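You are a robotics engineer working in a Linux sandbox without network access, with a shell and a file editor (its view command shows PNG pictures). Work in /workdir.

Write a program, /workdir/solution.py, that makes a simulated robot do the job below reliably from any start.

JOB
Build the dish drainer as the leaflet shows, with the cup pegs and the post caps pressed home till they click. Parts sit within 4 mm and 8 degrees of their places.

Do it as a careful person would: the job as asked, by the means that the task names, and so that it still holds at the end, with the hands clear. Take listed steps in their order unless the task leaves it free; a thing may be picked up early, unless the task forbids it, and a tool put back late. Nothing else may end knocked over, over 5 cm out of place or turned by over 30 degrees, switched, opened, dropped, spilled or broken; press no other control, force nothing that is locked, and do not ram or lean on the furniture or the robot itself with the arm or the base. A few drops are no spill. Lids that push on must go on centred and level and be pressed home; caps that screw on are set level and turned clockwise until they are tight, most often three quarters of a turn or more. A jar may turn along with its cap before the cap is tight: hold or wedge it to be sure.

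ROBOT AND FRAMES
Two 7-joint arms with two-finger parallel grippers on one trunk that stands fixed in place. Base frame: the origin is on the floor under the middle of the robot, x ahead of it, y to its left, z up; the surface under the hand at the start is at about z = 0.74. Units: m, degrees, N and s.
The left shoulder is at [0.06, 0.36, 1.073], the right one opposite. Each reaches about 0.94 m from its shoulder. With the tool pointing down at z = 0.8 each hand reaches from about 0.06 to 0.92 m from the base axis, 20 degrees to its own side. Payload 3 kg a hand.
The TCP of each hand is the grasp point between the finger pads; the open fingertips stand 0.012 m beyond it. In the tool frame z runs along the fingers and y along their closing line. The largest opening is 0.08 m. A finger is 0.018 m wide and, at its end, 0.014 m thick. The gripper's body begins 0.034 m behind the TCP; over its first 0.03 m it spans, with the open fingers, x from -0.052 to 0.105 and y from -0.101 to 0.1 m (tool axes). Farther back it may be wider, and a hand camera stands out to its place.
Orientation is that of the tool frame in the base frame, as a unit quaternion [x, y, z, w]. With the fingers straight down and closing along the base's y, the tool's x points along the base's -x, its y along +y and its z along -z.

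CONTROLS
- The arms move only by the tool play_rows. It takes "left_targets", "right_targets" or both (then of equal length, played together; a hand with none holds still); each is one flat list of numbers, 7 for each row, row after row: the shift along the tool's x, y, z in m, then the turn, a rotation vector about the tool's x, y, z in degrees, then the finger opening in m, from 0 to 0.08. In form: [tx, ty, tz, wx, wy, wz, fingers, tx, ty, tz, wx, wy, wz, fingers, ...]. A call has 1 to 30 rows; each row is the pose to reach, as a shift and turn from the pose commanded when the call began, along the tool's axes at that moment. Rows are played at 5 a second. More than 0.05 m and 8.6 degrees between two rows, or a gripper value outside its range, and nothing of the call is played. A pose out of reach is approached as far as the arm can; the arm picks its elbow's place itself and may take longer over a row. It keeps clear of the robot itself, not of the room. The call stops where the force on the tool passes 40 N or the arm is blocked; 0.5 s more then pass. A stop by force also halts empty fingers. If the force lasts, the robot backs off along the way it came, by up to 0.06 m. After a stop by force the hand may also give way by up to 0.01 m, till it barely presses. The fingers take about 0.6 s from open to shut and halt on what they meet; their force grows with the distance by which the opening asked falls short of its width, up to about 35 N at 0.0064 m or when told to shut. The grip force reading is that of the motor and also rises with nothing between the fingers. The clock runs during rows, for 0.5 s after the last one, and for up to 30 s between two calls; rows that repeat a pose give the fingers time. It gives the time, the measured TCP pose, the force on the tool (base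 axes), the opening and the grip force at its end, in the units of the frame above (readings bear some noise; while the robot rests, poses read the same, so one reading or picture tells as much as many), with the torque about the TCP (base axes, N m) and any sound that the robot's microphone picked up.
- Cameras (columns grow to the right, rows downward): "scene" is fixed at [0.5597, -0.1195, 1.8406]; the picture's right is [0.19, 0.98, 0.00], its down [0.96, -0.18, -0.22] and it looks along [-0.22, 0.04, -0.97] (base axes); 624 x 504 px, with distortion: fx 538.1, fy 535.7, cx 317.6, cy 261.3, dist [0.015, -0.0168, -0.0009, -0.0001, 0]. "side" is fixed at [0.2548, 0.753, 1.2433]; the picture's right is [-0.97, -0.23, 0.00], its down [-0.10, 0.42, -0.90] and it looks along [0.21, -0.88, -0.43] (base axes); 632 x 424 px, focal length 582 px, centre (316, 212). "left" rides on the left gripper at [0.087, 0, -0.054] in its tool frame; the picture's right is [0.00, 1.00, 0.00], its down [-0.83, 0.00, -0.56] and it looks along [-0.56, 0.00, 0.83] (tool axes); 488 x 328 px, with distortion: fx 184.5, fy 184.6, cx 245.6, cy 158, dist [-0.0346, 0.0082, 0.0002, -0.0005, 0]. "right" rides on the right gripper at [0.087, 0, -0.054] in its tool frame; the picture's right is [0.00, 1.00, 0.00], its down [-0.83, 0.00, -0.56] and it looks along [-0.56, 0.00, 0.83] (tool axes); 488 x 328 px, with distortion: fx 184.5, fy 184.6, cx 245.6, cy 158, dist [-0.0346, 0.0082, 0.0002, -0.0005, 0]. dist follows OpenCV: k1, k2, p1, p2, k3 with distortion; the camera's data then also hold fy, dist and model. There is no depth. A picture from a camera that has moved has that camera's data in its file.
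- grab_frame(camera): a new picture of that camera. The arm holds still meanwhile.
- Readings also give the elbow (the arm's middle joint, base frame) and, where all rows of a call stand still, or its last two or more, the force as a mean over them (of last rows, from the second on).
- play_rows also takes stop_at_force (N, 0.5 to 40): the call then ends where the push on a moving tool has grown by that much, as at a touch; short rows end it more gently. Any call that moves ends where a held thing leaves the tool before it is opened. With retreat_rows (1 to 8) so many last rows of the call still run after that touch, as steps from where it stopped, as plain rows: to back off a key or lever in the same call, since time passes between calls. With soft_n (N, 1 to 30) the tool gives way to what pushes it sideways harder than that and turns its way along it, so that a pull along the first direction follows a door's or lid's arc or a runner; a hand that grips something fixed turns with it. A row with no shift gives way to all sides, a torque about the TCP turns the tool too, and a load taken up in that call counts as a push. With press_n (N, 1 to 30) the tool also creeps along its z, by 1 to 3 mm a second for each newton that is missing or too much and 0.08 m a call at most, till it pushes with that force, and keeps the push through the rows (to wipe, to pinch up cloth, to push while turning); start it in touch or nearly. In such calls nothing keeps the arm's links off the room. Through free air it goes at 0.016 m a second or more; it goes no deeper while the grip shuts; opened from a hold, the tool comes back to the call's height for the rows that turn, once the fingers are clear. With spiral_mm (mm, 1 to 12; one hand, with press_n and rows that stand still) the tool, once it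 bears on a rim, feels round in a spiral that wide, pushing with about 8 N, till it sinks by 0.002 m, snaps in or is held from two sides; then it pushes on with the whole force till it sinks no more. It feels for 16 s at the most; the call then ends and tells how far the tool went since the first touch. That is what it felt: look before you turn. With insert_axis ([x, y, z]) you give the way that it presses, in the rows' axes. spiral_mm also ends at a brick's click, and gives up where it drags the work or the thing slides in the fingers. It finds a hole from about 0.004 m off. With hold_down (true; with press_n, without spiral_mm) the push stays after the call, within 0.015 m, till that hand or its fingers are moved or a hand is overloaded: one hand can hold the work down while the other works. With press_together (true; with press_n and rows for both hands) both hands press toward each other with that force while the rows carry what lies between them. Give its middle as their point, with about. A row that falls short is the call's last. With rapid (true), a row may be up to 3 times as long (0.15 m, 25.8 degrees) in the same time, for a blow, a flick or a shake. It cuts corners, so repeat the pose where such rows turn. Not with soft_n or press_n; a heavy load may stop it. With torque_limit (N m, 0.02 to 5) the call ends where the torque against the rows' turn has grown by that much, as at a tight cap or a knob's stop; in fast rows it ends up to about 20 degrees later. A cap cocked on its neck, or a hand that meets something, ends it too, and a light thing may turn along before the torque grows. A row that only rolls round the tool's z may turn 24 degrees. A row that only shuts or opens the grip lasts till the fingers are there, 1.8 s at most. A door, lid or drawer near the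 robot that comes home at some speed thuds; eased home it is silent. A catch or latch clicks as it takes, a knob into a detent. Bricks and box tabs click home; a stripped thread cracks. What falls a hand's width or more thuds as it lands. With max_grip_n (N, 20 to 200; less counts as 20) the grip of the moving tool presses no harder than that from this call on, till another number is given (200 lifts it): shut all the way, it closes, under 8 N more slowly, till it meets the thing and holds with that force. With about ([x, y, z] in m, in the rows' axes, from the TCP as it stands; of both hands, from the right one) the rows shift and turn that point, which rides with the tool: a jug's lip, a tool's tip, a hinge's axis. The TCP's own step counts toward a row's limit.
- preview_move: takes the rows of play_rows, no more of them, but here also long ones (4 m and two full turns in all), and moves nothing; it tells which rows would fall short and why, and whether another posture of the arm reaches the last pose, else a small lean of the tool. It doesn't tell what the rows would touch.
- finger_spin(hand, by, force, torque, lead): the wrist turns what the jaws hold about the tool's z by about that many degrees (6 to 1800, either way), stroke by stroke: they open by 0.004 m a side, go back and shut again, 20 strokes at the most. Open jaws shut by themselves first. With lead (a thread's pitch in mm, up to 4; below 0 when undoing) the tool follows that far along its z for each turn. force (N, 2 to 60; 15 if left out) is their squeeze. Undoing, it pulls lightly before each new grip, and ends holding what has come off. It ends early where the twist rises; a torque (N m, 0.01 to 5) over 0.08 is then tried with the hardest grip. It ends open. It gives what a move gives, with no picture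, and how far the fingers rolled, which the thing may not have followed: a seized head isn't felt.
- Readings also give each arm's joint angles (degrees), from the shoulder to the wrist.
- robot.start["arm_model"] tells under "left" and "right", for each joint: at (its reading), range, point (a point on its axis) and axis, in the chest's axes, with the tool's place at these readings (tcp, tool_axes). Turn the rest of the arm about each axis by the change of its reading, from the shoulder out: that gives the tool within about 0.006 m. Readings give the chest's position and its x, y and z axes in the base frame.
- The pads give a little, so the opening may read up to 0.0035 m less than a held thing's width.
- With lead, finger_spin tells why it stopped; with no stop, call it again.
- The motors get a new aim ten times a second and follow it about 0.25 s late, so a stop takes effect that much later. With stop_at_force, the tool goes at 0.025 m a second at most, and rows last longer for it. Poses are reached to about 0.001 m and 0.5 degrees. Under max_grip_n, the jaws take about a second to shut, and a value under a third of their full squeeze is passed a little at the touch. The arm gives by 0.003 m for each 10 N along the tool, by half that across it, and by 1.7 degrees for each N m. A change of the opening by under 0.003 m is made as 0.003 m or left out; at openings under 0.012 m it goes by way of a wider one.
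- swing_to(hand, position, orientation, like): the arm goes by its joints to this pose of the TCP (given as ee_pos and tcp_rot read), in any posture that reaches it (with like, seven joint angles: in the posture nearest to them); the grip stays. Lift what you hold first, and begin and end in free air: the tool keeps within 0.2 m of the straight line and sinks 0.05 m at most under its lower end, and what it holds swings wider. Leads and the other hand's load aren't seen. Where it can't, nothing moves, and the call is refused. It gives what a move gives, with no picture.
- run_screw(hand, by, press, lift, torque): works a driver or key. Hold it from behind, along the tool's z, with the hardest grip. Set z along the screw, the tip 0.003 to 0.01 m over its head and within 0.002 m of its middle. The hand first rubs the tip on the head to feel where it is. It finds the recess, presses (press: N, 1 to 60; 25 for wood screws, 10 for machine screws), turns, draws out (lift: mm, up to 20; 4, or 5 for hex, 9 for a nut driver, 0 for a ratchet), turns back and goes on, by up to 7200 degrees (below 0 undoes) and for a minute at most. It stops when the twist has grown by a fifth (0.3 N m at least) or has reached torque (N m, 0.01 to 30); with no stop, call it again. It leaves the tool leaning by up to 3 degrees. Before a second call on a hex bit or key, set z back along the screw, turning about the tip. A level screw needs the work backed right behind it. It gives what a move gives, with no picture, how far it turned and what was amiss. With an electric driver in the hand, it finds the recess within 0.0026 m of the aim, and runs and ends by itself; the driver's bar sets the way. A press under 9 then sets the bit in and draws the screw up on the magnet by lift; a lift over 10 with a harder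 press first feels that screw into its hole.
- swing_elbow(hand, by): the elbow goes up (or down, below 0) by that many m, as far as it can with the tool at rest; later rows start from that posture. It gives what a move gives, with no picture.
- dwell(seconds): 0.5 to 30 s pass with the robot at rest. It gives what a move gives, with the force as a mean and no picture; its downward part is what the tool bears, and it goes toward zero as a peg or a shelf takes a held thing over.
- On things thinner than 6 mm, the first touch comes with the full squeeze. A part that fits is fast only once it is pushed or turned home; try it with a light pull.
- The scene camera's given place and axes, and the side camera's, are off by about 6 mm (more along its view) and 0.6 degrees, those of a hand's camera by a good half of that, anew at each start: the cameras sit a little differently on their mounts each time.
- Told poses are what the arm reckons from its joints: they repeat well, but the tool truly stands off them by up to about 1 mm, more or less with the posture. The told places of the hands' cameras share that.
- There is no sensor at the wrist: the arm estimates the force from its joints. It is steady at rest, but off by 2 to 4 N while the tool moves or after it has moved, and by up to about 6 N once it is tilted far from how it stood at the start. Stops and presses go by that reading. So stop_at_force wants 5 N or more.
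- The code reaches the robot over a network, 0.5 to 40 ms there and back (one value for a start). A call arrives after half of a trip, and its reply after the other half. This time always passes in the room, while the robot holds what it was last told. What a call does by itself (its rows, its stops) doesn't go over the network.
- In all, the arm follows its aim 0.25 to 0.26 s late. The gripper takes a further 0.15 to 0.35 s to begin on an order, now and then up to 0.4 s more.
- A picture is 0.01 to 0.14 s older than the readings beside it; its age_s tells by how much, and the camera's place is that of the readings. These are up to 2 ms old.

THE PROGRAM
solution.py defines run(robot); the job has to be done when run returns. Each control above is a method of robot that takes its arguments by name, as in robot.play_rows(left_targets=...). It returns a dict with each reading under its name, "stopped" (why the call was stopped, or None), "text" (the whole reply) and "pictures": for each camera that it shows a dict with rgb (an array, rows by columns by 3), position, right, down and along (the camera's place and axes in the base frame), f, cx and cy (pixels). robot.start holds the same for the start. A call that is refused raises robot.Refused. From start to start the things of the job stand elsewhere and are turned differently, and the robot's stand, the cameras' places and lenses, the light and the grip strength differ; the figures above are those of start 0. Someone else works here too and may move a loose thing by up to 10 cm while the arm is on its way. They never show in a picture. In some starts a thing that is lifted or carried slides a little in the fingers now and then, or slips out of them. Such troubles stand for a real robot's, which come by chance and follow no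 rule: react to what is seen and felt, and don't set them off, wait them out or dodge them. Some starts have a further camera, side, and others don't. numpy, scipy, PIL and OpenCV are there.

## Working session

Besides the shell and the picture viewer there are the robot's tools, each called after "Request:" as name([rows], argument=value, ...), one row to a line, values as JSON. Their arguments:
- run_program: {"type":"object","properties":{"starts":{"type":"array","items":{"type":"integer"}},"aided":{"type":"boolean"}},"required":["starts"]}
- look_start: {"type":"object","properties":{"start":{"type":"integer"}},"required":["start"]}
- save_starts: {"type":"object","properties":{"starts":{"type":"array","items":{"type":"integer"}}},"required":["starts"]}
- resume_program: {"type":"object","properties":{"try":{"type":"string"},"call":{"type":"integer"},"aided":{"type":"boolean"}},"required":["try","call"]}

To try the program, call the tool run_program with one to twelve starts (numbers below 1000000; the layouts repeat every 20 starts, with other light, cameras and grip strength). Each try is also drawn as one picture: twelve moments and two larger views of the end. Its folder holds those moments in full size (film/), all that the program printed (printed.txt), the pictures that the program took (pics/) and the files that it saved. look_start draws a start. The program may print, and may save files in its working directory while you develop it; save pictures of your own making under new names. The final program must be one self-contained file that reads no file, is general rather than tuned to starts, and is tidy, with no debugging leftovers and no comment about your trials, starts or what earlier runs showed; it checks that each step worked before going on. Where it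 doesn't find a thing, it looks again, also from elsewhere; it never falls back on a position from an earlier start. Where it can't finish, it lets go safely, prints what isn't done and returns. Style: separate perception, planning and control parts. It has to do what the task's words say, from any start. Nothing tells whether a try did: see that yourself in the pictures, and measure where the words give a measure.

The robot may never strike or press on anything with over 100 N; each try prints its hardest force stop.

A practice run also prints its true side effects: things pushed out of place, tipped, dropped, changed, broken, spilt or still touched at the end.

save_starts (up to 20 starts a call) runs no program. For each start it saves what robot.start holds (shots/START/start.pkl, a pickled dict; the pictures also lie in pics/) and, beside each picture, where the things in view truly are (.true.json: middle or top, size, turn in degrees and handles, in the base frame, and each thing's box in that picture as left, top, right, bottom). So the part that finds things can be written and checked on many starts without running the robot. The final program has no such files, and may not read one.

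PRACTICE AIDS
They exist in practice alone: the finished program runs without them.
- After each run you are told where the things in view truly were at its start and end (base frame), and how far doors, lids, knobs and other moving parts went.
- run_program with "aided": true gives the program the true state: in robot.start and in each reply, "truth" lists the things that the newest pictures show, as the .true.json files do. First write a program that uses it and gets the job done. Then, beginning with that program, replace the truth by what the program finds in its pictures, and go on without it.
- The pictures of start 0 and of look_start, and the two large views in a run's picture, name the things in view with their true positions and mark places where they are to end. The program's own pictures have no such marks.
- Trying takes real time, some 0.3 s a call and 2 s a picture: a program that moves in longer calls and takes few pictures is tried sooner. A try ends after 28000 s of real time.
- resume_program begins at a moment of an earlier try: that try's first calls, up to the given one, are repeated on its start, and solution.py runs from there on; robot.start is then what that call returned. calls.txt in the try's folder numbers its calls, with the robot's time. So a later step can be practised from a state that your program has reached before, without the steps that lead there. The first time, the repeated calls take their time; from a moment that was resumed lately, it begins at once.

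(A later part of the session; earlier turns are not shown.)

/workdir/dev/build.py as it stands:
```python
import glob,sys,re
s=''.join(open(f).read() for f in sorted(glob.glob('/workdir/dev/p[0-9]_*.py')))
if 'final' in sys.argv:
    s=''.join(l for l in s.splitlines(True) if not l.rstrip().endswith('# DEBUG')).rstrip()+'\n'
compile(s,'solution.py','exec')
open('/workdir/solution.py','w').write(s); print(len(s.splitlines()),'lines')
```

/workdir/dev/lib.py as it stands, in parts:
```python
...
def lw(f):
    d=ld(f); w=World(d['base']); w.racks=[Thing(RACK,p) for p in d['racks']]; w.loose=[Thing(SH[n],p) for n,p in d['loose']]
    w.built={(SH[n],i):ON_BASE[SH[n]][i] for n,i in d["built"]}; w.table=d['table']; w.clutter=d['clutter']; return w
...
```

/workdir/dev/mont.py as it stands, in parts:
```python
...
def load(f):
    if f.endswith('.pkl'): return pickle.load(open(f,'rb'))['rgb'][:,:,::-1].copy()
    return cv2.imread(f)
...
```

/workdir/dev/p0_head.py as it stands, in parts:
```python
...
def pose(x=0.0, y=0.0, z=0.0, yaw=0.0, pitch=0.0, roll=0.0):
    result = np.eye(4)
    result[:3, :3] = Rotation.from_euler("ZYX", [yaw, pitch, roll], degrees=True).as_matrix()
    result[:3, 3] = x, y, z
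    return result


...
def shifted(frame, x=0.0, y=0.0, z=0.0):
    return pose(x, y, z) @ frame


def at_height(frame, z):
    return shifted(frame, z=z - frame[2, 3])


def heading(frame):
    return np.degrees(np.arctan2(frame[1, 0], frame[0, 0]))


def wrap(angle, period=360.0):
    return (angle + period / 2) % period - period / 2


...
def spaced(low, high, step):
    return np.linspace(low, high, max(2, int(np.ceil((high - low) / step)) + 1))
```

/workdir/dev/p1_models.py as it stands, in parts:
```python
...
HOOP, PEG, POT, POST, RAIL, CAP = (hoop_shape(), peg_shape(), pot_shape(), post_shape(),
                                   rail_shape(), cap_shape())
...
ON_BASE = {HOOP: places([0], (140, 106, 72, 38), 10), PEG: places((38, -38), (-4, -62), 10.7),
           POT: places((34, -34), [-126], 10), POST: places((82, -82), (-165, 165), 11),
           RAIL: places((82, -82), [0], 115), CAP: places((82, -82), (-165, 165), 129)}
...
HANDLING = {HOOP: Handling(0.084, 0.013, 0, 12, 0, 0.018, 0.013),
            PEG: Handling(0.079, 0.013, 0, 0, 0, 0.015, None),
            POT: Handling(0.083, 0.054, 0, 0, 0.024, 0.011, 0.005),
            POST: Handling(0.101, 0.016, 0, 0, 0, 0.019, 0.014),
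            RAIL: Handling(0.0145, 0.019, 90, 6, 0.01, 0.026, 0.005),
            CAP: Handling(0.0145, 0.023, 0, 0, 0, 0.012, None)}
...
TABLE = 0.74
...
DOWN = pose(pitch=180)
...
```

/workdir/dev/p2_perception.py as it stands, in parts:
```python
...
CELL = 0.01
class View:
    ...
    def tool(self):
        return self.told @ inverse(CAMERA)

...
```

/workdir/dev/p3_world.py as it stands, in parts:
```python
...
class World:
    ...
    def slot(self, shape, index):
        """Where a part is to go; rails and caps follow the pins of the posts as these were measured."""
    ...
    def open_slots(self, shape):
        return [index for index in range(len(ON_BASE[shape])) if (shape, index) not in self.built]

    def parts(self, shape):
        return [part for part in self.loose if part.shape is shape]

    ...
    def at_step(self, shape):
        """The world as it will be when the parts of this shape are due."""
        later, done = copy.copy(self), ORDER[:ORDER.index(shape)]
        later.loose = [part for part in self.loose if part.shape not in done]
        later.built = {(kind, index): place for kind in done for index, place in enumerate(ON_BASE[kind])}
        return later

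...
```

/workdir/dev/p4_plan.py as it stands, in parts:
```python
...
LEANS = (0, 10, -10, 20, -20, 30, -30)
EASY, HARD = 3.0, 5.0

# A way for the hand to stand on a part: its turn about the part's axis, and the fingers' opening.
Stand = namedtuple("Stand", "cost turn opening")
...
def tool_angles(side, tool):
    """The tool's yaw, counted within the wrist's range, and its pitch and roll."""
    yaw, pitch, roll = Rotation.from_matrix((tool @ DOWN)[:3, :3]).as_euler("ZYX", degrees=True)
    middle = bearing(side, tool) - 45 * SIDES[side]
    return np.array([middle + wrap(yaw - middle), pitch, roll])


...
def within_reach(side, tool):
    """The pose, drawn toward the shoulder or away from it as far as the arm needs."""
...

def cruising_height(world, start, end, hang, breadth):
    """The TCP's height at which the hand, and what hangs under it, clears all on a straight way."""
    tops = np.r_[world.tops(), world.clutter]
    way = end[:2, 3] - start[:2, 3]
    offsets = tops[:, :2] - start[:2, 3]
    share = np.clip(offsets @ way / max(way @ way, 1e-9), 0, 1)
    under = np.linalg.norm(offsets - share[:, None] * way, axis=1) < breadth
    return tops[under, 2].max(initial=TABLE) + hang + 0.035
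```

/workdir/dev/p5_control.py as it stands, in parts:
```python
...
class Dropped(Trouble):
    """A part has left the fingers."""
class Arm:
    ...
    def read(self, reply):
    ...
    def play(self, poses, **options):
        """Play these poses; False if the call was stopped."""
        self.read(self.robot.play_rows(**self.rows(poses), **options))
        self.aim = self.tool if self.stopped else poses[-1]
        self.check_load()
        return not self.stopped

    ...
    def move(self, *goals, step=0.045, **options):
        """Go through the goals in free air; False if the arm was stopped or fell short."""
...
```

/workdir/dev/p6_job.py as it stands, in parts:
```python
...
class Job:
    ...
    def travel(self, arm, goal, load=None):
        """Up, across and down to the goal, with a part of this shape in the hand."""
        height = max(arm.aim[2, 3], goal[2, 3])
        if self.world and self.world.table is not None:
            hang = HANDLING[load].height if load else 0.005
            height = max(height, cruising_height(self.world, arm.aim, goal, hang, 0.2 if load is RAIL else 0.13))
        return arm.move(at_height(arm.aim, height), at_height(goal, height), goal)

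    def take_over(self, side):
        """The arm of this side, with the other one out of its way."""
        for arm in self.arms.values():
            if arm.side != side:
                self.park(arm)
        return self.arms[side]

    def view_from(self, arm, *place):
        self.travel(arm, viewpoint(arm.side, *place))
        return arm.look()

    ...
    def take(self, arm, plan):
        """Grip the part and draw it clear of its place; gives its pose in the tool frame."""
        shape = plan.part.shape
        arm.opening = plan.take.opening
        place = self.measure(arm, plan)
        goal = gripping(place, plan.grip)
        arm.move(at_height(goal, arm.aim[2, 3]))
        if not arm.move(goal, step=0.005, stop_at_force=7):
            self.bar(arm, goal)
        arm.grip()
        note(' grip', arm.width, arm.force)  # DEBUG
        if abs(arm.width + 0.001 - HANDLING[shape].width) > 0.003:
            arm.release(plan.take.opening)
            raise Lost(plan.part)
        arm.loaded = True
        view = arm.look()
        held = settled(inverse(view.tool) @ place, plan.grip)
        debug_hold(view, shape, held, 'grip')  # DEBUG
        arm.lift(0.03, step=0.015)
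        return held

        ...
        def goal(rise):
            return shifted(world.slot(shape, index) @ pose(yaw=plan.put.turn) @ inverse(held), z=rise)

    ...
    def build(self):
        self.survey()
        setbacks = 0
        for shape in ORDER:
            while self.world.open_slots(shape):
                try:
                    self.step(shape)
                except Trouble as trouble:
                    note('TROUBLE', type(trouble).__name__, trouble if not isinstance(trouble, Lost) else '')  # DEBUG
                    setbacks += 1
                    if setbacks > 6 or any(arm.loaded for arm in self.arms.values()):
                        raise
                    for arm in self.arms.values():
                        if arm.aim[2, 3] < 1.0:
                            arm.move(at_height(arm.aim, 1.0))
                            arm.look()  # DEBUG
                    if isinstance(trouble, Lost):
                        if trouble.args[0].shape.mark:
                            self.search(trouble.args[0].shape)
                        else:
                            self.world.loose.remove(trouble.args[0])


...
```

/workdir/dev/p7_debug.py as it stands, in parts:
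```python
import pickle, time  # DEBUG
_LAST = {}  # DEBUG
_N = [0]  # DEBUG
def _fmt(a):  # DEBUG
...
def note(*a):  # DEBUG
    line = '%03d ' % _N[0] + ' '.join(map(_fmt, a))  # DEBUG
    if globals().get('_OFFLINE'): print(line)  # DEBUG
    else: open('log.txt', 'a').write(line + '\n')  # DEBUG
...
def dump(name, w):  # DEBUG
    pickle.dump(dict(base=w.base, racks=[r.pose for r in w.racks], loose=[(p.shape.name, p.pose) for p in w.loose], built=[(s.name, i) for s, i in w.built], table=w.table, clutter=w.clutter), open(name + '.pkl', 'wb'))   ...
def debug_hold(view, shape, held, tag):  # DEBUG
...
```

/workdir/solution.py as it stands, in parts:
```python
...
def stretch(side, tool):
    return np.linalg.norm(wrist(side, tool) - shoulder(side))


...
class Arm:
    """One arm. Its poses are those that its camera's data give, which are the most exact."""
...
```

View /workdir/pics/a.png

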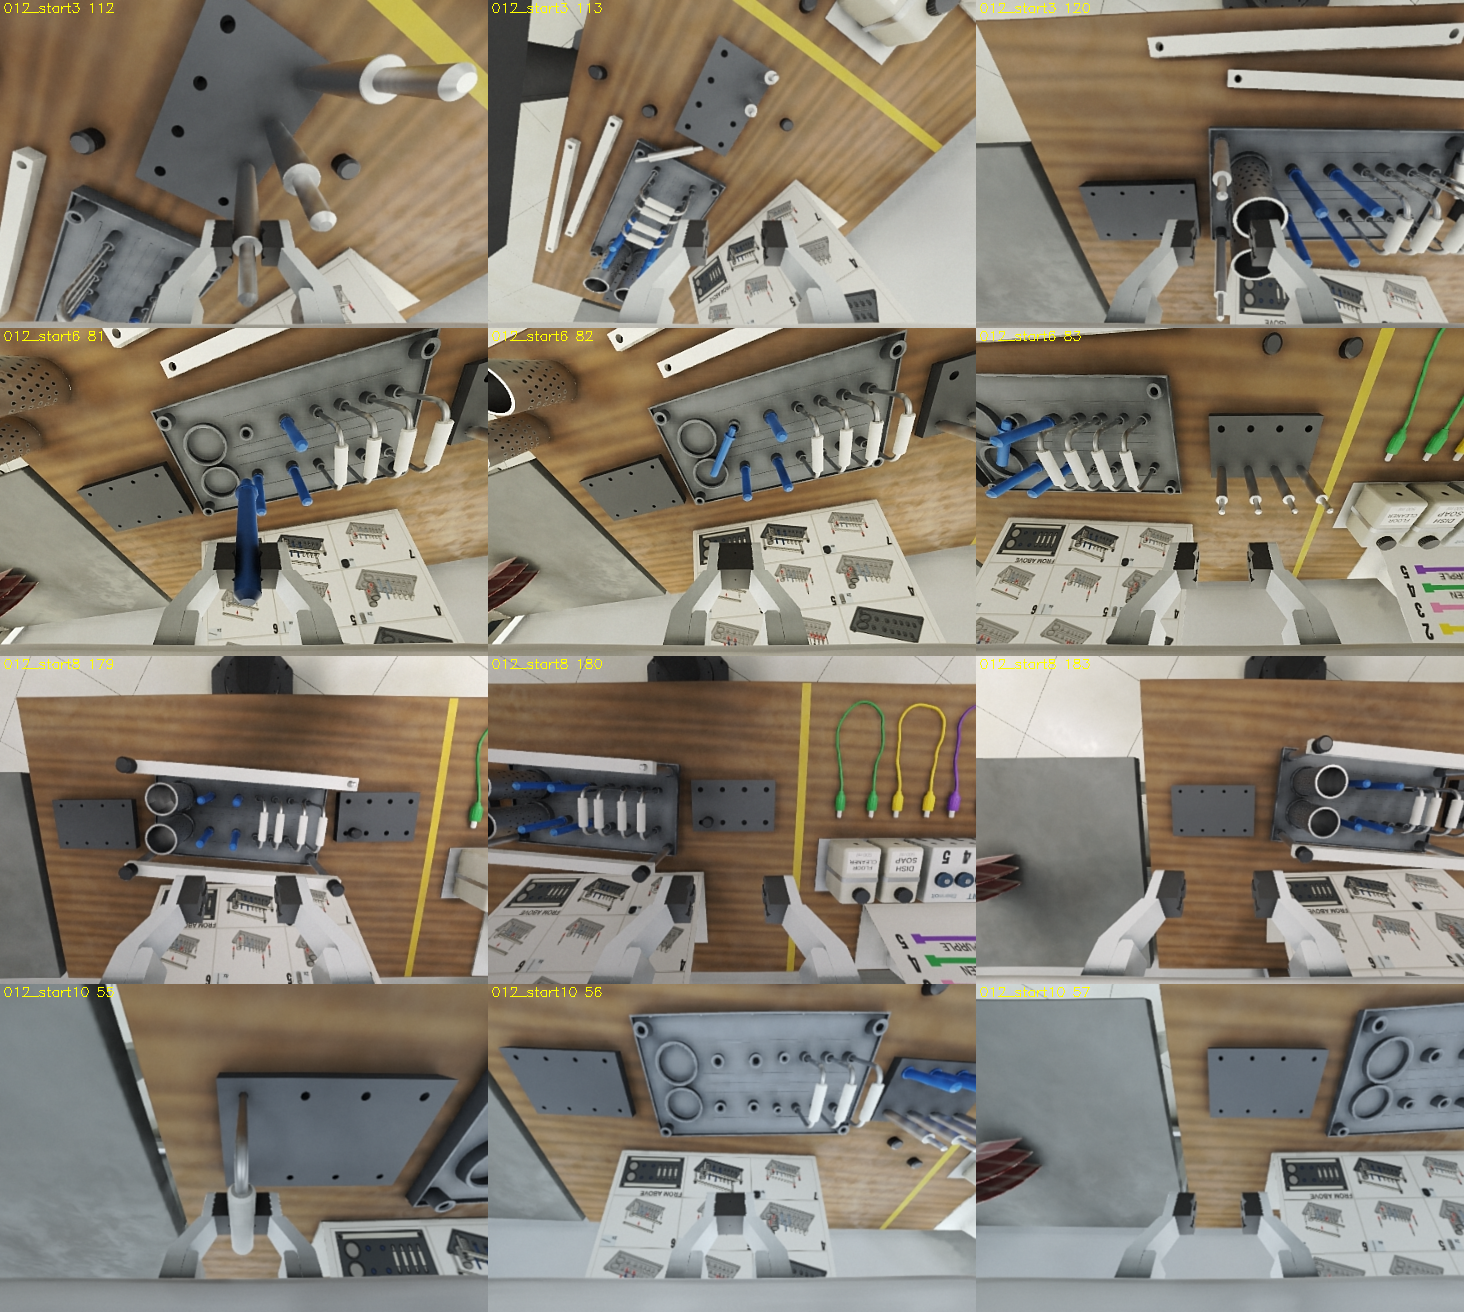

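```bash
cd /workdir; mkdir -p dev/old2; cp dev/p*.py dev/old2/; python3 - <<'E'
p='dev/p4_plan.py'; s=open(p).read()
i=s.index('def cruising_height')
s=s[:i]+'''def track(corners):
    """Points 1 cm apart along a level way."""
    legs = zip(corners, corners[1:])
    return np.concatenate([a + np.outer(spaced(0, 1, CELL / (np.linalg.norm(b - a) + 1e-6)), b - a) for a, b in legs])


def cruising_height(world, corners, hang, breadth):
    """The TCP's height at which the hand, and what hangs under it, clears all along a way."""
    tops = np.r_[world.tops(), world.clutter]
    under = cKDTree(track(corners)).query(tops[:, :2])[0] < breadth
    return tops[under, 2].max(initial=TABLE) + hang + 0.035


def plan_route(world, side, start, end):
    """The corners of a way for a load: round tall things, among which a fallen part is out of reach."""
    tops = np.r_[world.tops(), world.clutter]
    tall = cKDTree(tops[tops[:, 2] > TABLE + 0.06, :2])
    ring = [(-0.15, 0.22), (-0.15, 0.1), (-0.15, -0.03), (-0.15, -0.23), (0, -0.25), (0.15, -0.23), (0.15, 0), (0.15, 0.22)]
    ring = [within_reach(side, at_height(world.base @ pose(x, y), 0.97) @ DOWN)[:2, 3] for x, y in ring]
    detours = [[ring[(first + way * k) % len(ring)] for k in range(count)]
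               for count in range(6) for first in range(len(ring)) for way in (1, -1)]

    def cost(corners):
        points = track(corners)
        return (1 + 5 * np.clip(2 - tall.query(points)[0] / 0.04, 0, 1)).sum()

    return min(([start[:2, 3], *detour, end[:2, 3]] for detour in detours), key=cost)
'''
open(p,'w').write(s)
p='dev/p6_job.py'; s=open(p).read()
a=s.index('        height = max(arm.aim[2, 3], goal[2, 3])'); b=s.index('    def take_over')
s=s[:a]+'''        height, corners = max(arm.aim[2, 3], goal[2, 3]), [arm.aim[:2, 3], goal[:2, 3]]
        if self.world and self.world.table is not None:
            if load in (PEG, POT, POST, CAP):
                corners = plan_route(self.world, arm.side, arm.aim, goal)
                note('  route', np.array(corners).ravel())  # DEBUG
            hang = HANDLING[load].height if load else 0.005
            height = max(height, cruising_height(self.world, corners, hang, 0.2 if load is RAIL else 0.13))
        first, last = tool_angles(arm.side, arm.aim), tool_angles(arm.side, goal)
        angles = np.linspace(first, last, len(corners))
        return arm.move(*(pose(*corner, height, *angle) @ DOWN for corner, angle in zip(corners, angles)), goal)

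'''+s[b:]
s=s.replace('''        arm.loaded = True
''','''        arm.loaded = True
        debug_arm_drop(arm, shape)  # DEBUG
''')
s=s.replace('''                    setbacks += 1
''','''                    if debug_collect(self, shape, trouble): continue  # DEBUG
                    setbacks += 1
''')
open(p,'w').write(s)
p='dev/p5_control.py'; s=open(p).read()
s=s.replace('''        self.read(self.robot.play_rows(**self.rows(poses), **options))
''','''        debug_drop(self, poses, options)  # DEBUG
        self.read(self.robot.play_rows(**self.rows(poses), **options))
''')
open(p,'w').write(s)
open('dev/p7_debug.py','a').write('''_RNG = []  # DEBUG
def debug_arm_drop(arm, shape):  # DEBUG
    if not _RNG: _RNG.append(np.random.default_rng(int(abs(arm.robot.start['pictures']['scene']['position'][0]) * 1e4) + _CFG.get('seed', 0)))  # DEBUG
    arm.fuse = None  # DEBUG
    if _RNG[0].random() < _CFG.get(shape.name.split()[1], 0) and not _LAST.get('calm'): arm.fuse = _RNG[0].uniform(0.06, _CFG.get('far', 0.6))  # DEBUG
def debug_drop(arm, poses, options):  # DEBUG
    if not arm.loaded or getattr(arm, 'fuse', None) is None: return  # DEBUG
    last = arm.aim  # DEBUG
    for k, p in enumerate(poses):  # DEBUG
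        arm.fuse -= np.linalg.norm(p[:3, 3] - last[:3, 3]); last = p  # DEBUG
        if arm.fuse < 0 or (options and k == 4):  # DEBUG
            rows = np.array(list(arm.rows(poses[:k + 3]).values())[0]).reshape(-1, 7); rows[k:, 6] = arm.width + 0.012  # DEBUG
            arm.read(arm.robot.play_rows(**{arm.side + '_targets': rows.ravel().tolist()}))  # DEBUG
            arm.aim, arm.loaded, arm.fuse = arm.tool, False, None  # DEBUG
            note('INJECT', p); raise Dropped('test')  # DEBUG
def debug_collect(job, shape, trouble):  # DEBUG
    if not _CFG.get('collect') or not isinstance(trouble, Dropped): return False  # DEBUG
    arm = min(job.arms.values(), key=lambda a: abs(a.tool[1, 3])); x, y = arm.tool[:2, 3]; arm.opening = 0.0; n = _N[0]  # DEBUG
    arm.move(at_height(arm.aim, 1.02))  # DEBUG
    for dx, dy in ((0, 0), (-0.1, 0.1), (0.04, 0.12), (0.04, -0.12), (-0.1, -0.1)): job.view_from(arm, x + dx - 0.04, y + dy, 0.31, 0, 25)  # DEBUG
    w = job.world; w.loose.pop(); dump('d%03d' % n, w); note('DATA', shape.name, n, x, y)  # DEBUG
    i = w.open_slots(shape)[0]; w.built[shape, i] = shifted(ON_BASE[shape][i], z=-0.3)  # DEBUG
    if shape is POST: _LAST['stop'] = 1  # DEBUG
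    if _LAST.get('stop') and not w.open_slots(POST): raise trouble  # DEBUG
    return True  # DEBUG
''')
s=open('dev/p7_debug.py').read()
s=s.replace("built=[(s.name, i) for s, i in w.built]","built=[(s.name, i) for (s, i), p in w.built.items() if p[2, 3] > 0]")
s=s.replace("_LAST = {}  # DEBUG","_LAST = {}  # DEBUG\n_CFG = dict()  # DEBUG")
open('dev/p7_debug.py','w').write(s)
s=open('dev/build.py').read()
s=s.replace("compile(s,","s=s.replace('_CFG = dict()','_CFG = dict(%s)'%', '.join(a for a in sys.argv[1:] if '=' in a))\ncompile(s,")
open('dev/build.py','w').write(s)
E
python3 dev/build.py collect=1 hoop=.5 peg=.5 pot=.5 post=.9
cat > dev/t15.py <<'E'
from lib import *
for k in (0,3,9):
    w=lw(f'/workdir/dev/w{k}.pkl')
    for sh in (PEG,POT,POST,CAP):
        l=w.at_step(sh)
        for i in (0,len(ON_BASE[sh])-1):
            t=time.time(); r=plan_route(l,'right' if sh is POT or i==0 and sh is not PEG else 'left',l.parts(sh)[0].pose,l.slot(sh,i)); print(k,sh.name,i,np.round(np.array(r)-w.base[:2,3],2).tolist(),round(time.time()-t,2))
E
cd dev; python3 t15.py
```

```text
1583 lines
0 cup peg 0 [[-0.03, 0.24], [-0.14, 0.22], [-0.15, 0.1], [-0.15, -0.03], [0.04, -0.0]] 0.02
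0 cup peg 3 [[-0.03, 0.24], [-0.14, 0.22], [-0.15, 0.1], [-0.15, -0.03], [-0.04, -0.06]] 0.03
0 cutlery pot 0 [[-0.13, -0.28], [0.03, -0.13]] 0.02
0 cutlery pot 1 [[-0.13, -0.28], [-0.04, -0.13]] 0.02
0 corner post 0 [[0.04, 0.24], [-0.14, 0.22], [-0.15, 0.1], [-0.15, -0.03], [-0.15, -0.23], [-0.01, -0.25], [0.08, -0.17]] 0.02
0 corner post 3 [[0.04, 0.24], [-0.14, 0.22], [-0.08, 0.17]] 0.02
0 post cap 0 [[-0.13, 0.28], [0.16, 0.22], [0.15, -0.0], [0.08, -0.17]] 0.02
0 post cap 3 [[-0.13, 0.28], [-0.08, 0.17]] 0.02
3 cup peg 0 [[-0.02, 0.26], [-0.14, 0.23], [-0.15, 0.11], [-0.15, -0.02], [0.04, -0.01]] 0.02
3 cup peg 3 [[-0.02, 0.26], [-0.14, 0.23], [-0.15, 0.11], [-0.15, -0.02], [-0.04, -0.06]] 0.02
3 cutlery pot 0 [[-0.13, -0.37], [0.14, -0.24], [0.03, -0.13]] 0.02
3 cutlery pot 1 [[-0.13, -0.37], [-0.01, -0.25], [-0.04, -0.12]] 0.02
3 corner post 0 [[0.05, 0.26], [-0.14, 0.23], [-0.15, 0.11], [-0.15, -0.02], [-0.16, -0.22], [-0.01, -0.25], [0.08, -0.17]] 0.02
3 corner post 3 [[0.05, 0.26], [-0.14, 0.23], [-0.08, 0.17]] 0.02
3 post cap 0 [[-0.09, 0.25], [0.08, -0.17]] 0.02
3 post cap 3 [[-0.09, 0.25], [-0.08, 0.17]] 0.02
9 cup peg 0 [[-0.01, 0.28], [-0.14, 0.22], [-0.15, 0.1], [-0.15, -0.03], [-0.2, -0.11], [0.04, -0.01]] 0.02
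9 cup peg 3 [[-0.01, 0.28], [-0.14, 0.22], [-0.15, 0.1], [-0.15, -0.03], [-0.04, -0.06]] 0.02
9 cutlery pot 0 [[-0.18, -0.24], [0.03, -0.13]] 0.02
9 cutlery pot 1 [[-0.18, -0.24], [-0.04, -0.13]] 0.02
9 corner post 0 [[0.06, 0.28], [-0.14, 0.22], [-0.15, 0.1], [-0.15, -0.03], [-0.16, -0.23], [-0.01, -0.25], [0.08, -0.17]] 0.02
9 corner post 3 [[0.06, 0.28], [-0.14, 0.22], [-0.08, 0.17]] 0.02
9 post cap 0 [[0.09, 0.22], [0.08, -0.17]] 0.02
9 post cap 3 [[0.09, 0.22], [-0.08, 0.17]] 0.02
```

```bash
cd /workdir; python3 - <<'E'
p='dev/p4_plan.py'; s=open(p).read()
a=s.index('    ring = [(-0.15'); b=s.index('    def cost(corners)')
s=s[:a]+'''    facing = pose(*world.base[:2, 3], 0.97, wrap(heading(world.base), 180))
    lane = [within_reach(side, facing @ pose(x, y) @ DOWN)[:2, 3] for x, y in LANE]
    detours = [lane[first:last][::way] for first in range(len(lane)) for last in range(first, len(lane) + 1)
               for way in (1, -1)]

'''+s[b:]
s=s.replace("EASY, HARD = 3.0, 5.0\n","EASY, HARD = 3.0, 5.0\nLANE = ((0, 0.24), (-0.15, 0.22), (-0.15, 0.1), (-0.15, -0.03), (-0.15, -0.22), (0, -0.25))\n")
open(p,'w').write(s)
E
python3 dev/build.py collect=1 hoop=.5 peg=.5 pot=.5 post=.9
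```

```text
1584 lines
```

Request:
run_program(starts=[1,13,14,15], aided=true)

```text
start 1: the program ran to its end; ended at 638 s after 371 calls; force stops 0; side effects: dr post1 on the floor; dr post0 was dropped, not set down; dr post1 was dropped, not set down; dr hoop2 was dropped, not set down; dr post2 was dropped, not set down; picture: runs/013_start1/film.png
truly, at the start (base frame, m): drainer base middle [0.498, -0.256, 0.755], turned -96.0 degrees; plate hoop middle [0.516, -0.501, 0.791], turned -90.0 degrees; corner post middle [0.536, 0.119, 0.809], turned -90.0 degrees; plate hoop middle [0.516, -0.547, 0.791], turned -90.0 degrees; corner post middle [0.536, 0.073, 0.809], turned -90.0 degrees; plate hoop middle [0.516, -0.593, 0.791], turned -90.0 degrees; corner post middle [0.536, 0.027, 0.809], turned -90.0 degrees; plate hoop middle [0.516, -0.639, 0.791], turned -90.0 degrees; corner post middle [0.536, -0.019, 0.809], turned -90.0 degrees; cutlery pot middle [0.402, -0.552, 0.79], turned -57.0 degrees; side rail middle [0.301, -0.244, 0.747], turned -85.0 degrees; cutlery pot middle [0.314, -0.611, 0.79], turned 3.0 degrees; side rail middle [0.353, -0.26, 0.747], turned -90.0 degrees; cup peg middle [0.466, 0.119, 0.792], turned -90.0 degrees; post cap middle [0.357, 0.069, 0.749], turned 150.0 degrees; cup peg middle [0.466, 0.073, 0.792], turned -90.0 degrees
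truly, at the end (base frame, m): drainer base middle [0.498, -0.256, 0.755], turned -96.0 degrees; plate hoop middle [0.516, -0.497, 0.791], turned -90.0 degrees; corner post middle [0.349, -0.344, 0.762], turned -131.0 degrees; plate hoop middle [0.505, -0.181, 0.797], turned -96.0 degrees; corner post middle [0.049, -0.355, 0.008], turned 137.0 degrees; plate hoop middle [0.627, -0.285, 0.752], turned -178.0 degrees; corner post middle [0.568, -0.04, 0.769], turned -144.0 degrees; plate hoop middle [0.512, -0.117, 0.797], turned -95.0 degrees; corner post middle [0.492, -0.09, 0.76], turned -109.0 degrees; cutlery pot middle [0.473, -0.332, 0.786], turned -33.0 degrees; side rail middle [0.299, -0.245, 0.747], turned -86.0 degrees; cutlery pot middle [0.52, -0.384, 0.8], turned 12.0 degrees; side rail middle [0.348, -0.202, 0.747], turned -89.0 degrees; cup peg middle [0.46, -0.257, 0.799], turned -97.0 degrees; post cap middle [0.357, 0.069, 0.749], turned 150.0 degrees; cup peg middle [0.326, -0.255, 0.748], turned 178.0 degrees
Not done: test

start 13: the program ran to its end; ended at 726 s after 401 calls; force stops 0; side effects: dr peg1 is still touched; picture: runs/013_start13/film.png
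truly, at the start (base frame, m): drainer base middle [0.479, -0.129, 0.755], turned -91.0 degrees; plate hoop middle [0.516, -0.351, 0.791], turned -90.0 degrees; corner post middle [0.536, 0.269, 0.809], turned -90.0 degrees; plate hoop middle [0.516, -0.397, 0.791], turned -90.0 degrees; corner post middle [0.536, 0.223, 0.809], turned -90.0 degrees; plate hoop middle [0.516, -0.443, 0.791], turned -90.0 degrees; corner post middle [0.536, 0.177, 0.809], turned -90.0 degrees; plate hoop middle [0.516, -0.489, 0.791], turned -90.0 degrees; corner post middle [0.536, 0.131, 0.809], turned -90.0 degrees; cutlery pot middle [0.397, -0.406, 0.79], turned -74.0 degrees; side rail middle [0.284, -0.087, 0.747], turned -90.0 degrees; cutlery pot middle [0.308, -0.425, 0.79], turned -136.0 degrees; side rail middle [0.346, -0.129, 0.747], turned -89.0 degrees; cup peg middle [0.466, 0.269, 0.792], turned -90.0 degrees; post cap middle [0.552, 0.345, 0.749], turned 115.0 degrees; cup peg middle [0.466, 0.223, 0.792], turned -90.0 degrees
truly, at the end (base frame, m): drainer base middle [0.479, -0.129, 0.755], turned -91.0 degrees; plate hoop middle [0.508, -0.084, 0.755], turned -68.0 degrees; corner post middle [0.536, 0.269, 0.809], turned -90.0 degrees; plate hoop middle [0.517, -0.401, 0.791], turned -90.0 degrees; corner post middle [0.536, 0.223, 0.809], turned -90.0 degrees; plate hoop middle [0.516, -0.443, 0.791], turned -90.0 degrees; corner post middle [0.536, 0.177, 0.809], turned -90.0 degrees; plate hoop middle [0.516, -0.489, 0.791], turned -90.0 degrees; corner post middle [0.536, 0.131, 0.809], turned -90.0 degrees; cutlery pot middle [0.397, -0.406, 0.79], turned -74.0 degrees; side rail middle [0.284, -0.088, 0.747], turned -89.0 degrees; cutlery pot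 middle [0.308, -0.425, 0.79], turned -136.0 degrees; side rail middle [0.326, -0.03, 0.747], turned -92.0 degrees; cup peg middle [0.518, -0.134, 0.799], turned -107.0 degrees; post cap middle [0.552, 0.345, 0.749], turned 115.0 degrees; cup peg middle [0.385, 0.679, 1.045], turned -90.0 degrees
Not done: the hand did not get to its place

start 14: the program ran to its end; ended at 645 s after 375 calls; force stops 0; side effects: dr hoop0 was dropped, not set down; dr hoop2 was dropped, not set down; dr post3 was dropped, not set down; dr post1 was dropped, not set down; dr post0 was dropped, not set down; picture: runs/013_start14/film.png
truly, at the start (base frame, m): drainer base middle [0.488, -0.271, 0.755], turned -90.0 degrees; plate hoop middle [0.516, -0.501, 0.791], turned -90.0 degrees; corner post middle [0.536, 0.119, 0.809], turned -90.0 degrees; plate hoop middle [0.516, -0.547, 0.791], turned -90.0 degrees; corner post middle [0.536, 0.073, 0.809], turned -90.0 degrees; plate hoop middle [0.516, -0.593, 0.791], turned -90.0 degrees; corner post middle [0.536, 0.027, 0.809], turned -90.0 degrees; plate hoop middle [0.516, -0.639, 0.791], turned -90.0 degrees; corner post middle [0.536, -0.019, 0.809], turned -90.0 degrees; cutlery pot middle [0.358, -0.518, 0.79], turned -96.0 degrees; side rail middle [0.287, -0.223, 0.747], turned -91.0 degrees; cutlery pot middle [0.318, -0.597, 0.79], turned -79.0 degrees; side rail middle [0.352, -0.293, 0.747], turned -91.0 degrees; cup peg middle [0.466, 0.119, 0.792], turned -90.0 degrees; post cap middle [0.394, -0.016, 0.749], turned 43.0 degrees; cup peg middle [0.466, 0.073, 0.792], turned -90.0 degrees
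truly, at the end (base frame, m): drainer base middle [0.488, -0.271, 0.755], turned -90.0 degrees; plate hoop middle [0.549, -0.177, 0.757], turned -46.0 degrees; corner post middle [0.303, 0.137, 0.748], turned 122.0 degrees; plate hoop middle [0.678, -0.537, 0.785], turned -89.0 degrees; corner post middle [0.521, 0.007, 0.766], turned 179.0 degrees; plate hoop middle [0.488, -0.201, 0.797], turned -90.0 degrees; corner post middle [0.54, 0.021, 0.809], turned -91.0 degrees; plate hoop middle [0.488, -0.234, 0.797], turned -90.0 degrees; corner post middle [0.552, -0.122, 0.761], turned 24.0 degrees; cutlery pot middle [0.521, -0.397, 0.8], turned -80.0 degrees; side rail middle [0.287, -0.223, 0.747], turned -91.0 degrees; cutlery pot middle [0.359, -0.666, 0.767], turned -70.0 degrees; side rail middle [0.336, -0.293, 0.747], turned -91.0 degrees; cup peg middle [0.368, 0.214, 0.748], turned -68.0 degrees; post cap middle [0.526, -0.068, 0.751], turned -149.0 degrees; cup peg middle [0.356, 0.181, 0.748], turned 93.0 degrees
Not done: no corner post was found

start 15: the program ran to its end; ended at 276 s after 143 calls; force stops 0; side effects: dr peg0 is still touched; picture: runs/013_start15/film.png
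truly, at the start (base frame, m): drainer base middle [0.506, -0.19, 0.755], turned -93.0 degrees; plate hoop middle [0.516, -0.451, 0.791], turned -90.0 degrees; corner post middle [0.536, 0.169, 0.809], turned -90.0 degrees; plate hoop middle [0.516, -0.497, 0.791], turned -90.0 degrees; corner post middle [0.536, 0.123, 0.809], turned -90.0 degrees; plate hoop middle [0.516, -0.543, 0.791], turned -90.0 degrees; corner post middle [0.536, 0.077, 0.809], turned -90.0 degrees; plate hoop middle [0.516, -0.589, 0.791], turned -90.0 degrees; corner post middle [0.536, 0.031, 0.809], turned -90.0 degrees; cutlery pot middle [0.385, -0.446, 0.79], turned -57.0 degrees; side rail middle [0.287, -0.223, 0.747], turned -85.0 degrees; cutlery pot middle [0.386, -0.542, 0.79], turned 146.0 degrees; side rail middle [0.348, -0.21, 0.747], turned -87.0 degrees; cup peg middle [0.466, 0.169, 0.792], turned -90.0 degrees; post cap middle [0.315, 0.1, 0.749], turned 25.0 degrees; cup peg middle [0.466, 0.123, 0.792], turned -90.0 degrees
truly, at the end (base frame, m): drainer base middle [0.506, -0.19, 0.755], turned -93.0 degrees; plate hoop middle [0.514, -0.05, 0.797], turned 87.0 degrees; corner post middle [0.536, 0.169, 0.809], turned -90.0 degrees; plate hoop middle [0.512, -0.084, 0.797], turned -93.0 degrees; corner post middle [0.536, 0.123, 0.809], turned -90.0 degrees; plate hoop middle [0.51, -0.118, 0.797], turned -93.0 degrees; corner post middle [0.536, 0.077, 0.809], turned -90.0 degrees; plate hoop middle [0.508, -0.152, 0.797], turned -93.0 degrees; corner post middle [0.536, 0.031, 0.809], turned -90.0 degrees; cutlery pot middle [0.385, -0.446, 0.79], turned -57.0 degrees; side rail middle [0.287, -0.223, 0.747], turned -85.0 degrees; cutlery pot middle [0.386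, -0.542, 0.79], turned 146.0 degrees; side rail middle [0.348, -0.21, 0.747], turned -87.0 degrees; cup peg middle [0.381, 0.681, 1.047], turned -90.0 degrees; post cap middle [0.315, 0.1, 0.749], turned 25.0 degrees; cup peg middle [0.466, 0.123, 0.792], turned -90.0 degrees
Not done: the hand did not get to its place
```

```bash
cd /workdir; tail -8 runs/013_start15/log.txt | cut -c1-220; tail -6 runs/013_start13/log.txt | cut -c1-220; grep -h -E "DATA|INJECT" runs/013_start*/log.txt | cut -c1-80 | paste - - | head -40
```

```text
050  check (0.5090 -0.1523 0.7515 -2.9)|0.86,232 [0.47 -0.28 0.34 -0.18 -0.11 0.16]
050 INSTALL cup peg 0 left 1.4 (0.4656 0.1694 0.7440 0.3) lean 0 [1.4 t0 o23] [0.0 t345 o27]
051  high (0.4657 0.1692 0.7445 0.3)|0.93,96 [-0.0029 0.0017]
052  low (0.4659 0.1696 0.7445 0.3)|0.87,99 (0.4654 0.1694 0.7456 0.3)|0.93,195 [-0.02 -0.37]
052  grip 0.0123 [3.3 0.3 3.6]
053   route [0.47 0.17 0.37 0.04 0.36 -0.08 0.36 -0.21 0.33 -0.35 0.43 -0.32 0.54 -0.2]
053    short left (0.5446 -0.1959 0.9700 161.9) [161 -200 -182 -0.08 -0.12 -6.59]
053 TROUBLE Trouble the hand did not get to its place
124  high (0.4662 0.2238 0.7447 0.1)|0.90,96 [-0.0688 -0.0602]
125  low (0.4670 0.2237 0.7447 0.1)|0.89,99 (0.4658 0.2238 0.7468 0.1)|0.93,195 [0.08 -0.5]
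125  grip 0.0124 [-0.9 -0.4 -0.3]
126   route [0.47 0.22 0.33 0.09 0.33 -0.03 0.33 -0.16 0.33 -0.35 0.52 -0.19]
126    short left (0.5171 -0.1920 0.9700 163.9) [145 -191 -182 0 0.07 -3.68]
126 TROUBLE Trouble the hand did not get to its place
035 INJECT (0.5160 -0.4998 0.9331 -179.9)	040 DATA plate hoop 35 0.5143182580908678 -0.4559277305823967
051 INJECT (0.5022 -0.2586 0.9700 175.4)	056 DATA plate hoop 51 0.49971515125982546 -0.21587454826381272
073 INJECT (0.3500 -0.2298 0.9880 -172.8)	078 DATA cup peg 73 0.3436160785209521 -0.31107978646637036
081 INJECT (0.3576 -0.1434 0.9880 179.0)	086 DATA cup peg 81 0.3488463239279333 -0.22955279880058727
098 INJECT (0.4515 -0.3773 0.9324 174.7)	103 DATA cutlery pot 98 0.45168826646778937 -0.377756601106918
106 INJECT (0.3480 -0.2278 1.0100 -148.4)	111 DATA corner post 106 0.3417214284995066 -0.3096979640100356
114 INJECT (0.3630 -0.0618 1.0100 -148.5)	119 DATA corner post 114 0.35454719784633615 -0.1411071521991158
122 INJECT (0.5350 0.0277 1.0056 -119.1)	127 DATA corner post 122 0.5350718111368911 0.028991111345338983
131 INJECT (0.4307 -0.0836 0.9342 159.8)	136 DATA corner post 131 0.4314294086810787 -0.08309950988369058
069 DATA plate hoop 64 0.2839061507022845 -0.08688144594706235	088 DATA plate hoop 83 0.283677035196334 -0.0876005523842788
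096 INJECT (0.4972 -0.1837 1.1590 179.2)	101 DATA plate hoop 96 0.4861019583248105 -0.10082453355026391
109 DATA plate hoop 104 0.5172524682155331 -0.39736337555729206	031 INJECT (0.5092 -0.4188 0.9930 179.6)
036 DATA plate hoop 31 0.5041035833475959 -0.33687900252144287	039 INJECT (0.5170 -0.5466 0.9700 179.9)
044 DATA plate hoop 39 0.5098695242798414 -0.4619891927428467	048 INJECT (0.4891 -0.1996 0.9556 179.7)
053 DATA plate hoop 48 0.4891386328753479 -0.19915238368573995	078 INJECT (0.4662 0.0737 0.9880 -180.0)
083 DATA cup peg 78 0.4303269435212305 0.004913325344128202	086 INJECT (0.4656 0.1196 0.9438 -179.7)
091 DATA cup peg 86 0.4500948164299456 0.08316795887985944	108 INJECT (0.3664 -0.4674 0.9700 174.1)
113 DATA cutlery pot 108 0.4246649076933321 -0.420301213685623	116 INJECT (0.5048 0.0905 1.0100 -121.6)
121 DATA corner post 116 0.439201146124859 0.0337271848364365	124 INJECT (0.5376 0.0731 1.0100 -119.9)
129 DATA corner post 124 0.47213024972007245 0.031878957746152854	132 INJECT (0.5482 -0.0485 1.1760 134.7)
137 DATA corner post 132 0.5583125340190521 -0.07687701817974488	
```

```bash
cd /workdir; tail -22 runs/013_start15/calls.txt | cut -c1-260; ls runs/013_start15/film | head -20; python3 - <<'E'
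import pickle
s=pickle.load(open('/workdir/shots/15/start.pkl','rb'))
import pprint; pprint.pprint(s['arm_model']['left'],width=200)
E
```

```text
122 232.7 s play_rows
123 237.1 s play_rows
124 237.1 s grab_frame
125 238.5 s play_rows
126 239.6 s play_rows
127 239.7 s grab_frame
128 240.8 s play_rows
129 240.8 s grab_frame
130 245.6 s play_rows
131 249.7 s play_rows
132 249.8 s grab_frame
133 255.1 s play_rows
134 255.2 s grab_frame
135 256.2 s play_rows
136 259.1 s play_rows
137 260.6 s play_rows
138 260.7 s grab_frame
139 262.0 s play_rows
140 266.6 s play_rows
141 267.7 s play_rows
142 273.5 s play_rows
143 275.6 s play_rows
00_0s.png
01_16s.png
02_30s.png
03_52s.png
04_93s.png
05_110s.png
06_124s.png
07_151s.png
08_183s.png
09_217s.png
10_246s.png
11_276s.png
{'at': [5.85, 8.68, 5.63, 115.43, -1.03, 55.93, 12.03],
 'axis': [[0.0, 0.0, -1.0], [0.1019, 0.9948, 0.0], [-0.1502, 0.0154, -0.9885], [0.1978, 0.9801, -0.0148], [-0.8103, 0.172, 0.5602], [0.2077, 0.9782, 0.0], [-0.0001, 0.0, 1.0]],
 'point': [[0.06, 0.36, 0.0], [0.06, 0.36, 0.0], [0.1075, 0.3551, 0.3124], [0.1874, 0.3388, 0.3], [0.544, 0.2646, 0.1532], [0.544, 0.2646, 0.1532], [0.6301, 0.2463, 0.0462]],
 'range': [[-164.0, 164.0], [-99.0, 99.0], [-164.0, 164.0], [6.0, 174.0], [-164.0, 164.0], [-33.0, 179.0], [-209.0, 119.0]],
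 'slides': [False, False, False, False, False, False, False],
 'tcp': [0.6301, 0.2463, -0.0538],
 'tool_axes': [[-1.0, -0.0007, -0.0001], [-0.0007, 1.0, 0.0], [0.0001, 0.0, -1.0]]}
```

```bash
cd /workdir; cat > dev/exp.py <<'E'
import sys,glob
# usage: exp.py body.py -> solution.py = library + body (body defines run)
s=''.join(open(f).read() for f in sorted(glob.glob('/workdir/dev/p[0-9]_*.py')))
s+='\n'+open(sys.argv[1]).read()
compile(s,'solution.py','exec'); open('/workdir/solution.py','w').write(s)
E
cat > dev/e1.py <<'E'
def run(robot):
    arm=Arm(robot,'left'); arm.opening=0
    pts=[(0.47,0.17),(0.37,0.04),(0.36,-0.08),(0.36,-0.21),(0.33,-0.35),(0.43,-0.32),(0.54,-0.2)]
    goals=[pose(x,y,0.988,-3*k)@DOWN for k,(x,y) in enumerate(pts)]
    ends=[arm.aim]+goals
    for a,b in zip(ends,goals):
        r=robot.play_rows(**arm.rows(arm.way(a,b))); arm.read(r); arm.aim=b
        print(b[:2,3], np.round(arm.tool[:3,3],3), r['left_joint angles'], r['left_elbow'], round(stretch('left',b),3), r['stopped'], [l for l in r['text'].splitlines() if 'short' in l or 'reach' in l or 'clear' in l])
E
python3 dev/exp.py dev/e1.py
```

```text
(no output)
```

Request:
resume_program(try="013_start15", call=139)

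```text
start 15: the program ran to its end; ended at 271 s after 7 calls; force stops 0; side effects: dr peg0 is still touched; picture: runs/014_start15/film.png
truly, at the start (base frame, m): drainer base middle [0.506, -0.19, 0.755], turned -93.0 degrees; plate hoop middle [0.516, -0.451, 0.791], turned -90.0 degrees; corner post middle [0.536, 0.169, 0.809], turned -90.0 degrees; plate hoop middle [0.516, -0.497, 0.791], turned -90.0 degrees; corner post middle [0.536, 0.123, 0.809], turned -90.0 degrees; plate hoop middle [0.516, -0.543, 0.791], turned -90.0 degrees; corner post middle [0.536, 0.077, 0.809], turned -90.0 degrees; plate hoop middle [0.516, -0.589, 0.791], turned -90.0 degrees; corner post middle [0.536, 0.031, 0.809], turned -90.0 degrees; cutlery pot middle [0.385, -0.446, 0.79], turned -57.0 degrees; side rail middle [0.287, -0.223, 0.747], turned -85.0 degrees; cutlery pot middle [0.386, -0.542, 0.79], turned 146.0 degrees; side rail middle [0.348, -0.21, 0.747], turned -87.0 degrees; cup peg middle [0.466, 0.169, 0.792], turned -90.0 degrees; post cap middle [0.315, 0.1, 0.749], turned 25.0 degrees; cup peg middle [0.466, 0.123, 0.792], turned -90.0 degrees
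truly, at the end (base frame, m): drainer base middle [0.506, -0.19, 0.755], turned -93.0 degrees; plate hoop middle [0.514, -0.05, 0.797], turned 87.0 degrees; corner post middle [0.536, 0.169, 0.809], turned -90.0 degrees; plate hoop middle [0.512, -0.084, 0.797], turned -93.0 degrees; corner post middle [0.536, 0.123, 0.809], turned -90.0 degrees; plate hoop middle [0.51, -0.118, 0.797], turned -93.0 degrees; corner post middle [0.536, 0.077, 0.809], turned -90.0 degrees; plate hoop middle [0.508, -0.152, 0.797], turned -93.0 degrees; corner post middle [0.536, 0.031, 0.809], turned -90.0 degrees; cutlery pot middle [0.385, -0.446, 0.79], turned -57.0 degrees; side rail middle [0.287, -0.223, 0.747], turned -85.0 degrees; cutlery pot middle [0.386, -0.542, 0.79], turned 146.0 degrees; side rail middle [0.348, -0.21, 0.747], turned -87.0 degrees; cup peg middle [0.541, -0.2, 0.955], turned -108.0 degrees; post cap middle [0.315, 0.1, 0.749], turned 25.0 degrees; cup peg middle [0.466, 0.123, 0.792], turned -90.0 degrees
[0.47 0.17] [0.469 0.17  0.988] [-11.6, -12.2, 36.5, 143.1, 9.8, 47.1, 17.9] [0.0679, 0.3112, 1.3961] 0.385 None []
[0.37 0.04] [0.37  0.039 0.988] [-1.1, -15.4, 47.1, 143.6, 14.6, 48.1, 32.3] [0.0319, 0.2989, 1.3931] 0.379 None []
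[ 0.36 -0.08] [ 0.36  -0.081  0.987] [-0.1, 6.3, 56.5, 127.3, -7.1, 49.6, 55.1] [0.1401, 0.2909, 1.382] 0.462 None []
[ 0.36 -0.21] [ 0.362 -0.21   0.986] [19.5, 30.5, 49.5, 101.3, -26.5, 60.5, 69.9] [0.2341, 0.2321, 1.3182] 0.57 None []
[ 0.33 -0.35] [ 0.333 -0.351  0.986] [45.8, 52.6, 41.0, 61.2, -32.5, 76.7, 70.6] [0.2229, 0.115, 1.2149] 0.683 None []
[ 0.43 -0.32] [ 0.431 -0.32   0.987] [40.8, 56.7, 41.3, 53.4, -34.0, 79.8, 58.4] [0.25, 0.124, 1.1942] 0.697 None []
[ 0.54 -0.2 ] [ 0.541 -0.2    0.987] [21.0, 47.6, 43.6, 71.9, -32.4, 72.7, 46.8] [0.2949, 0.2091, 1.2419] 0.661 None []
```

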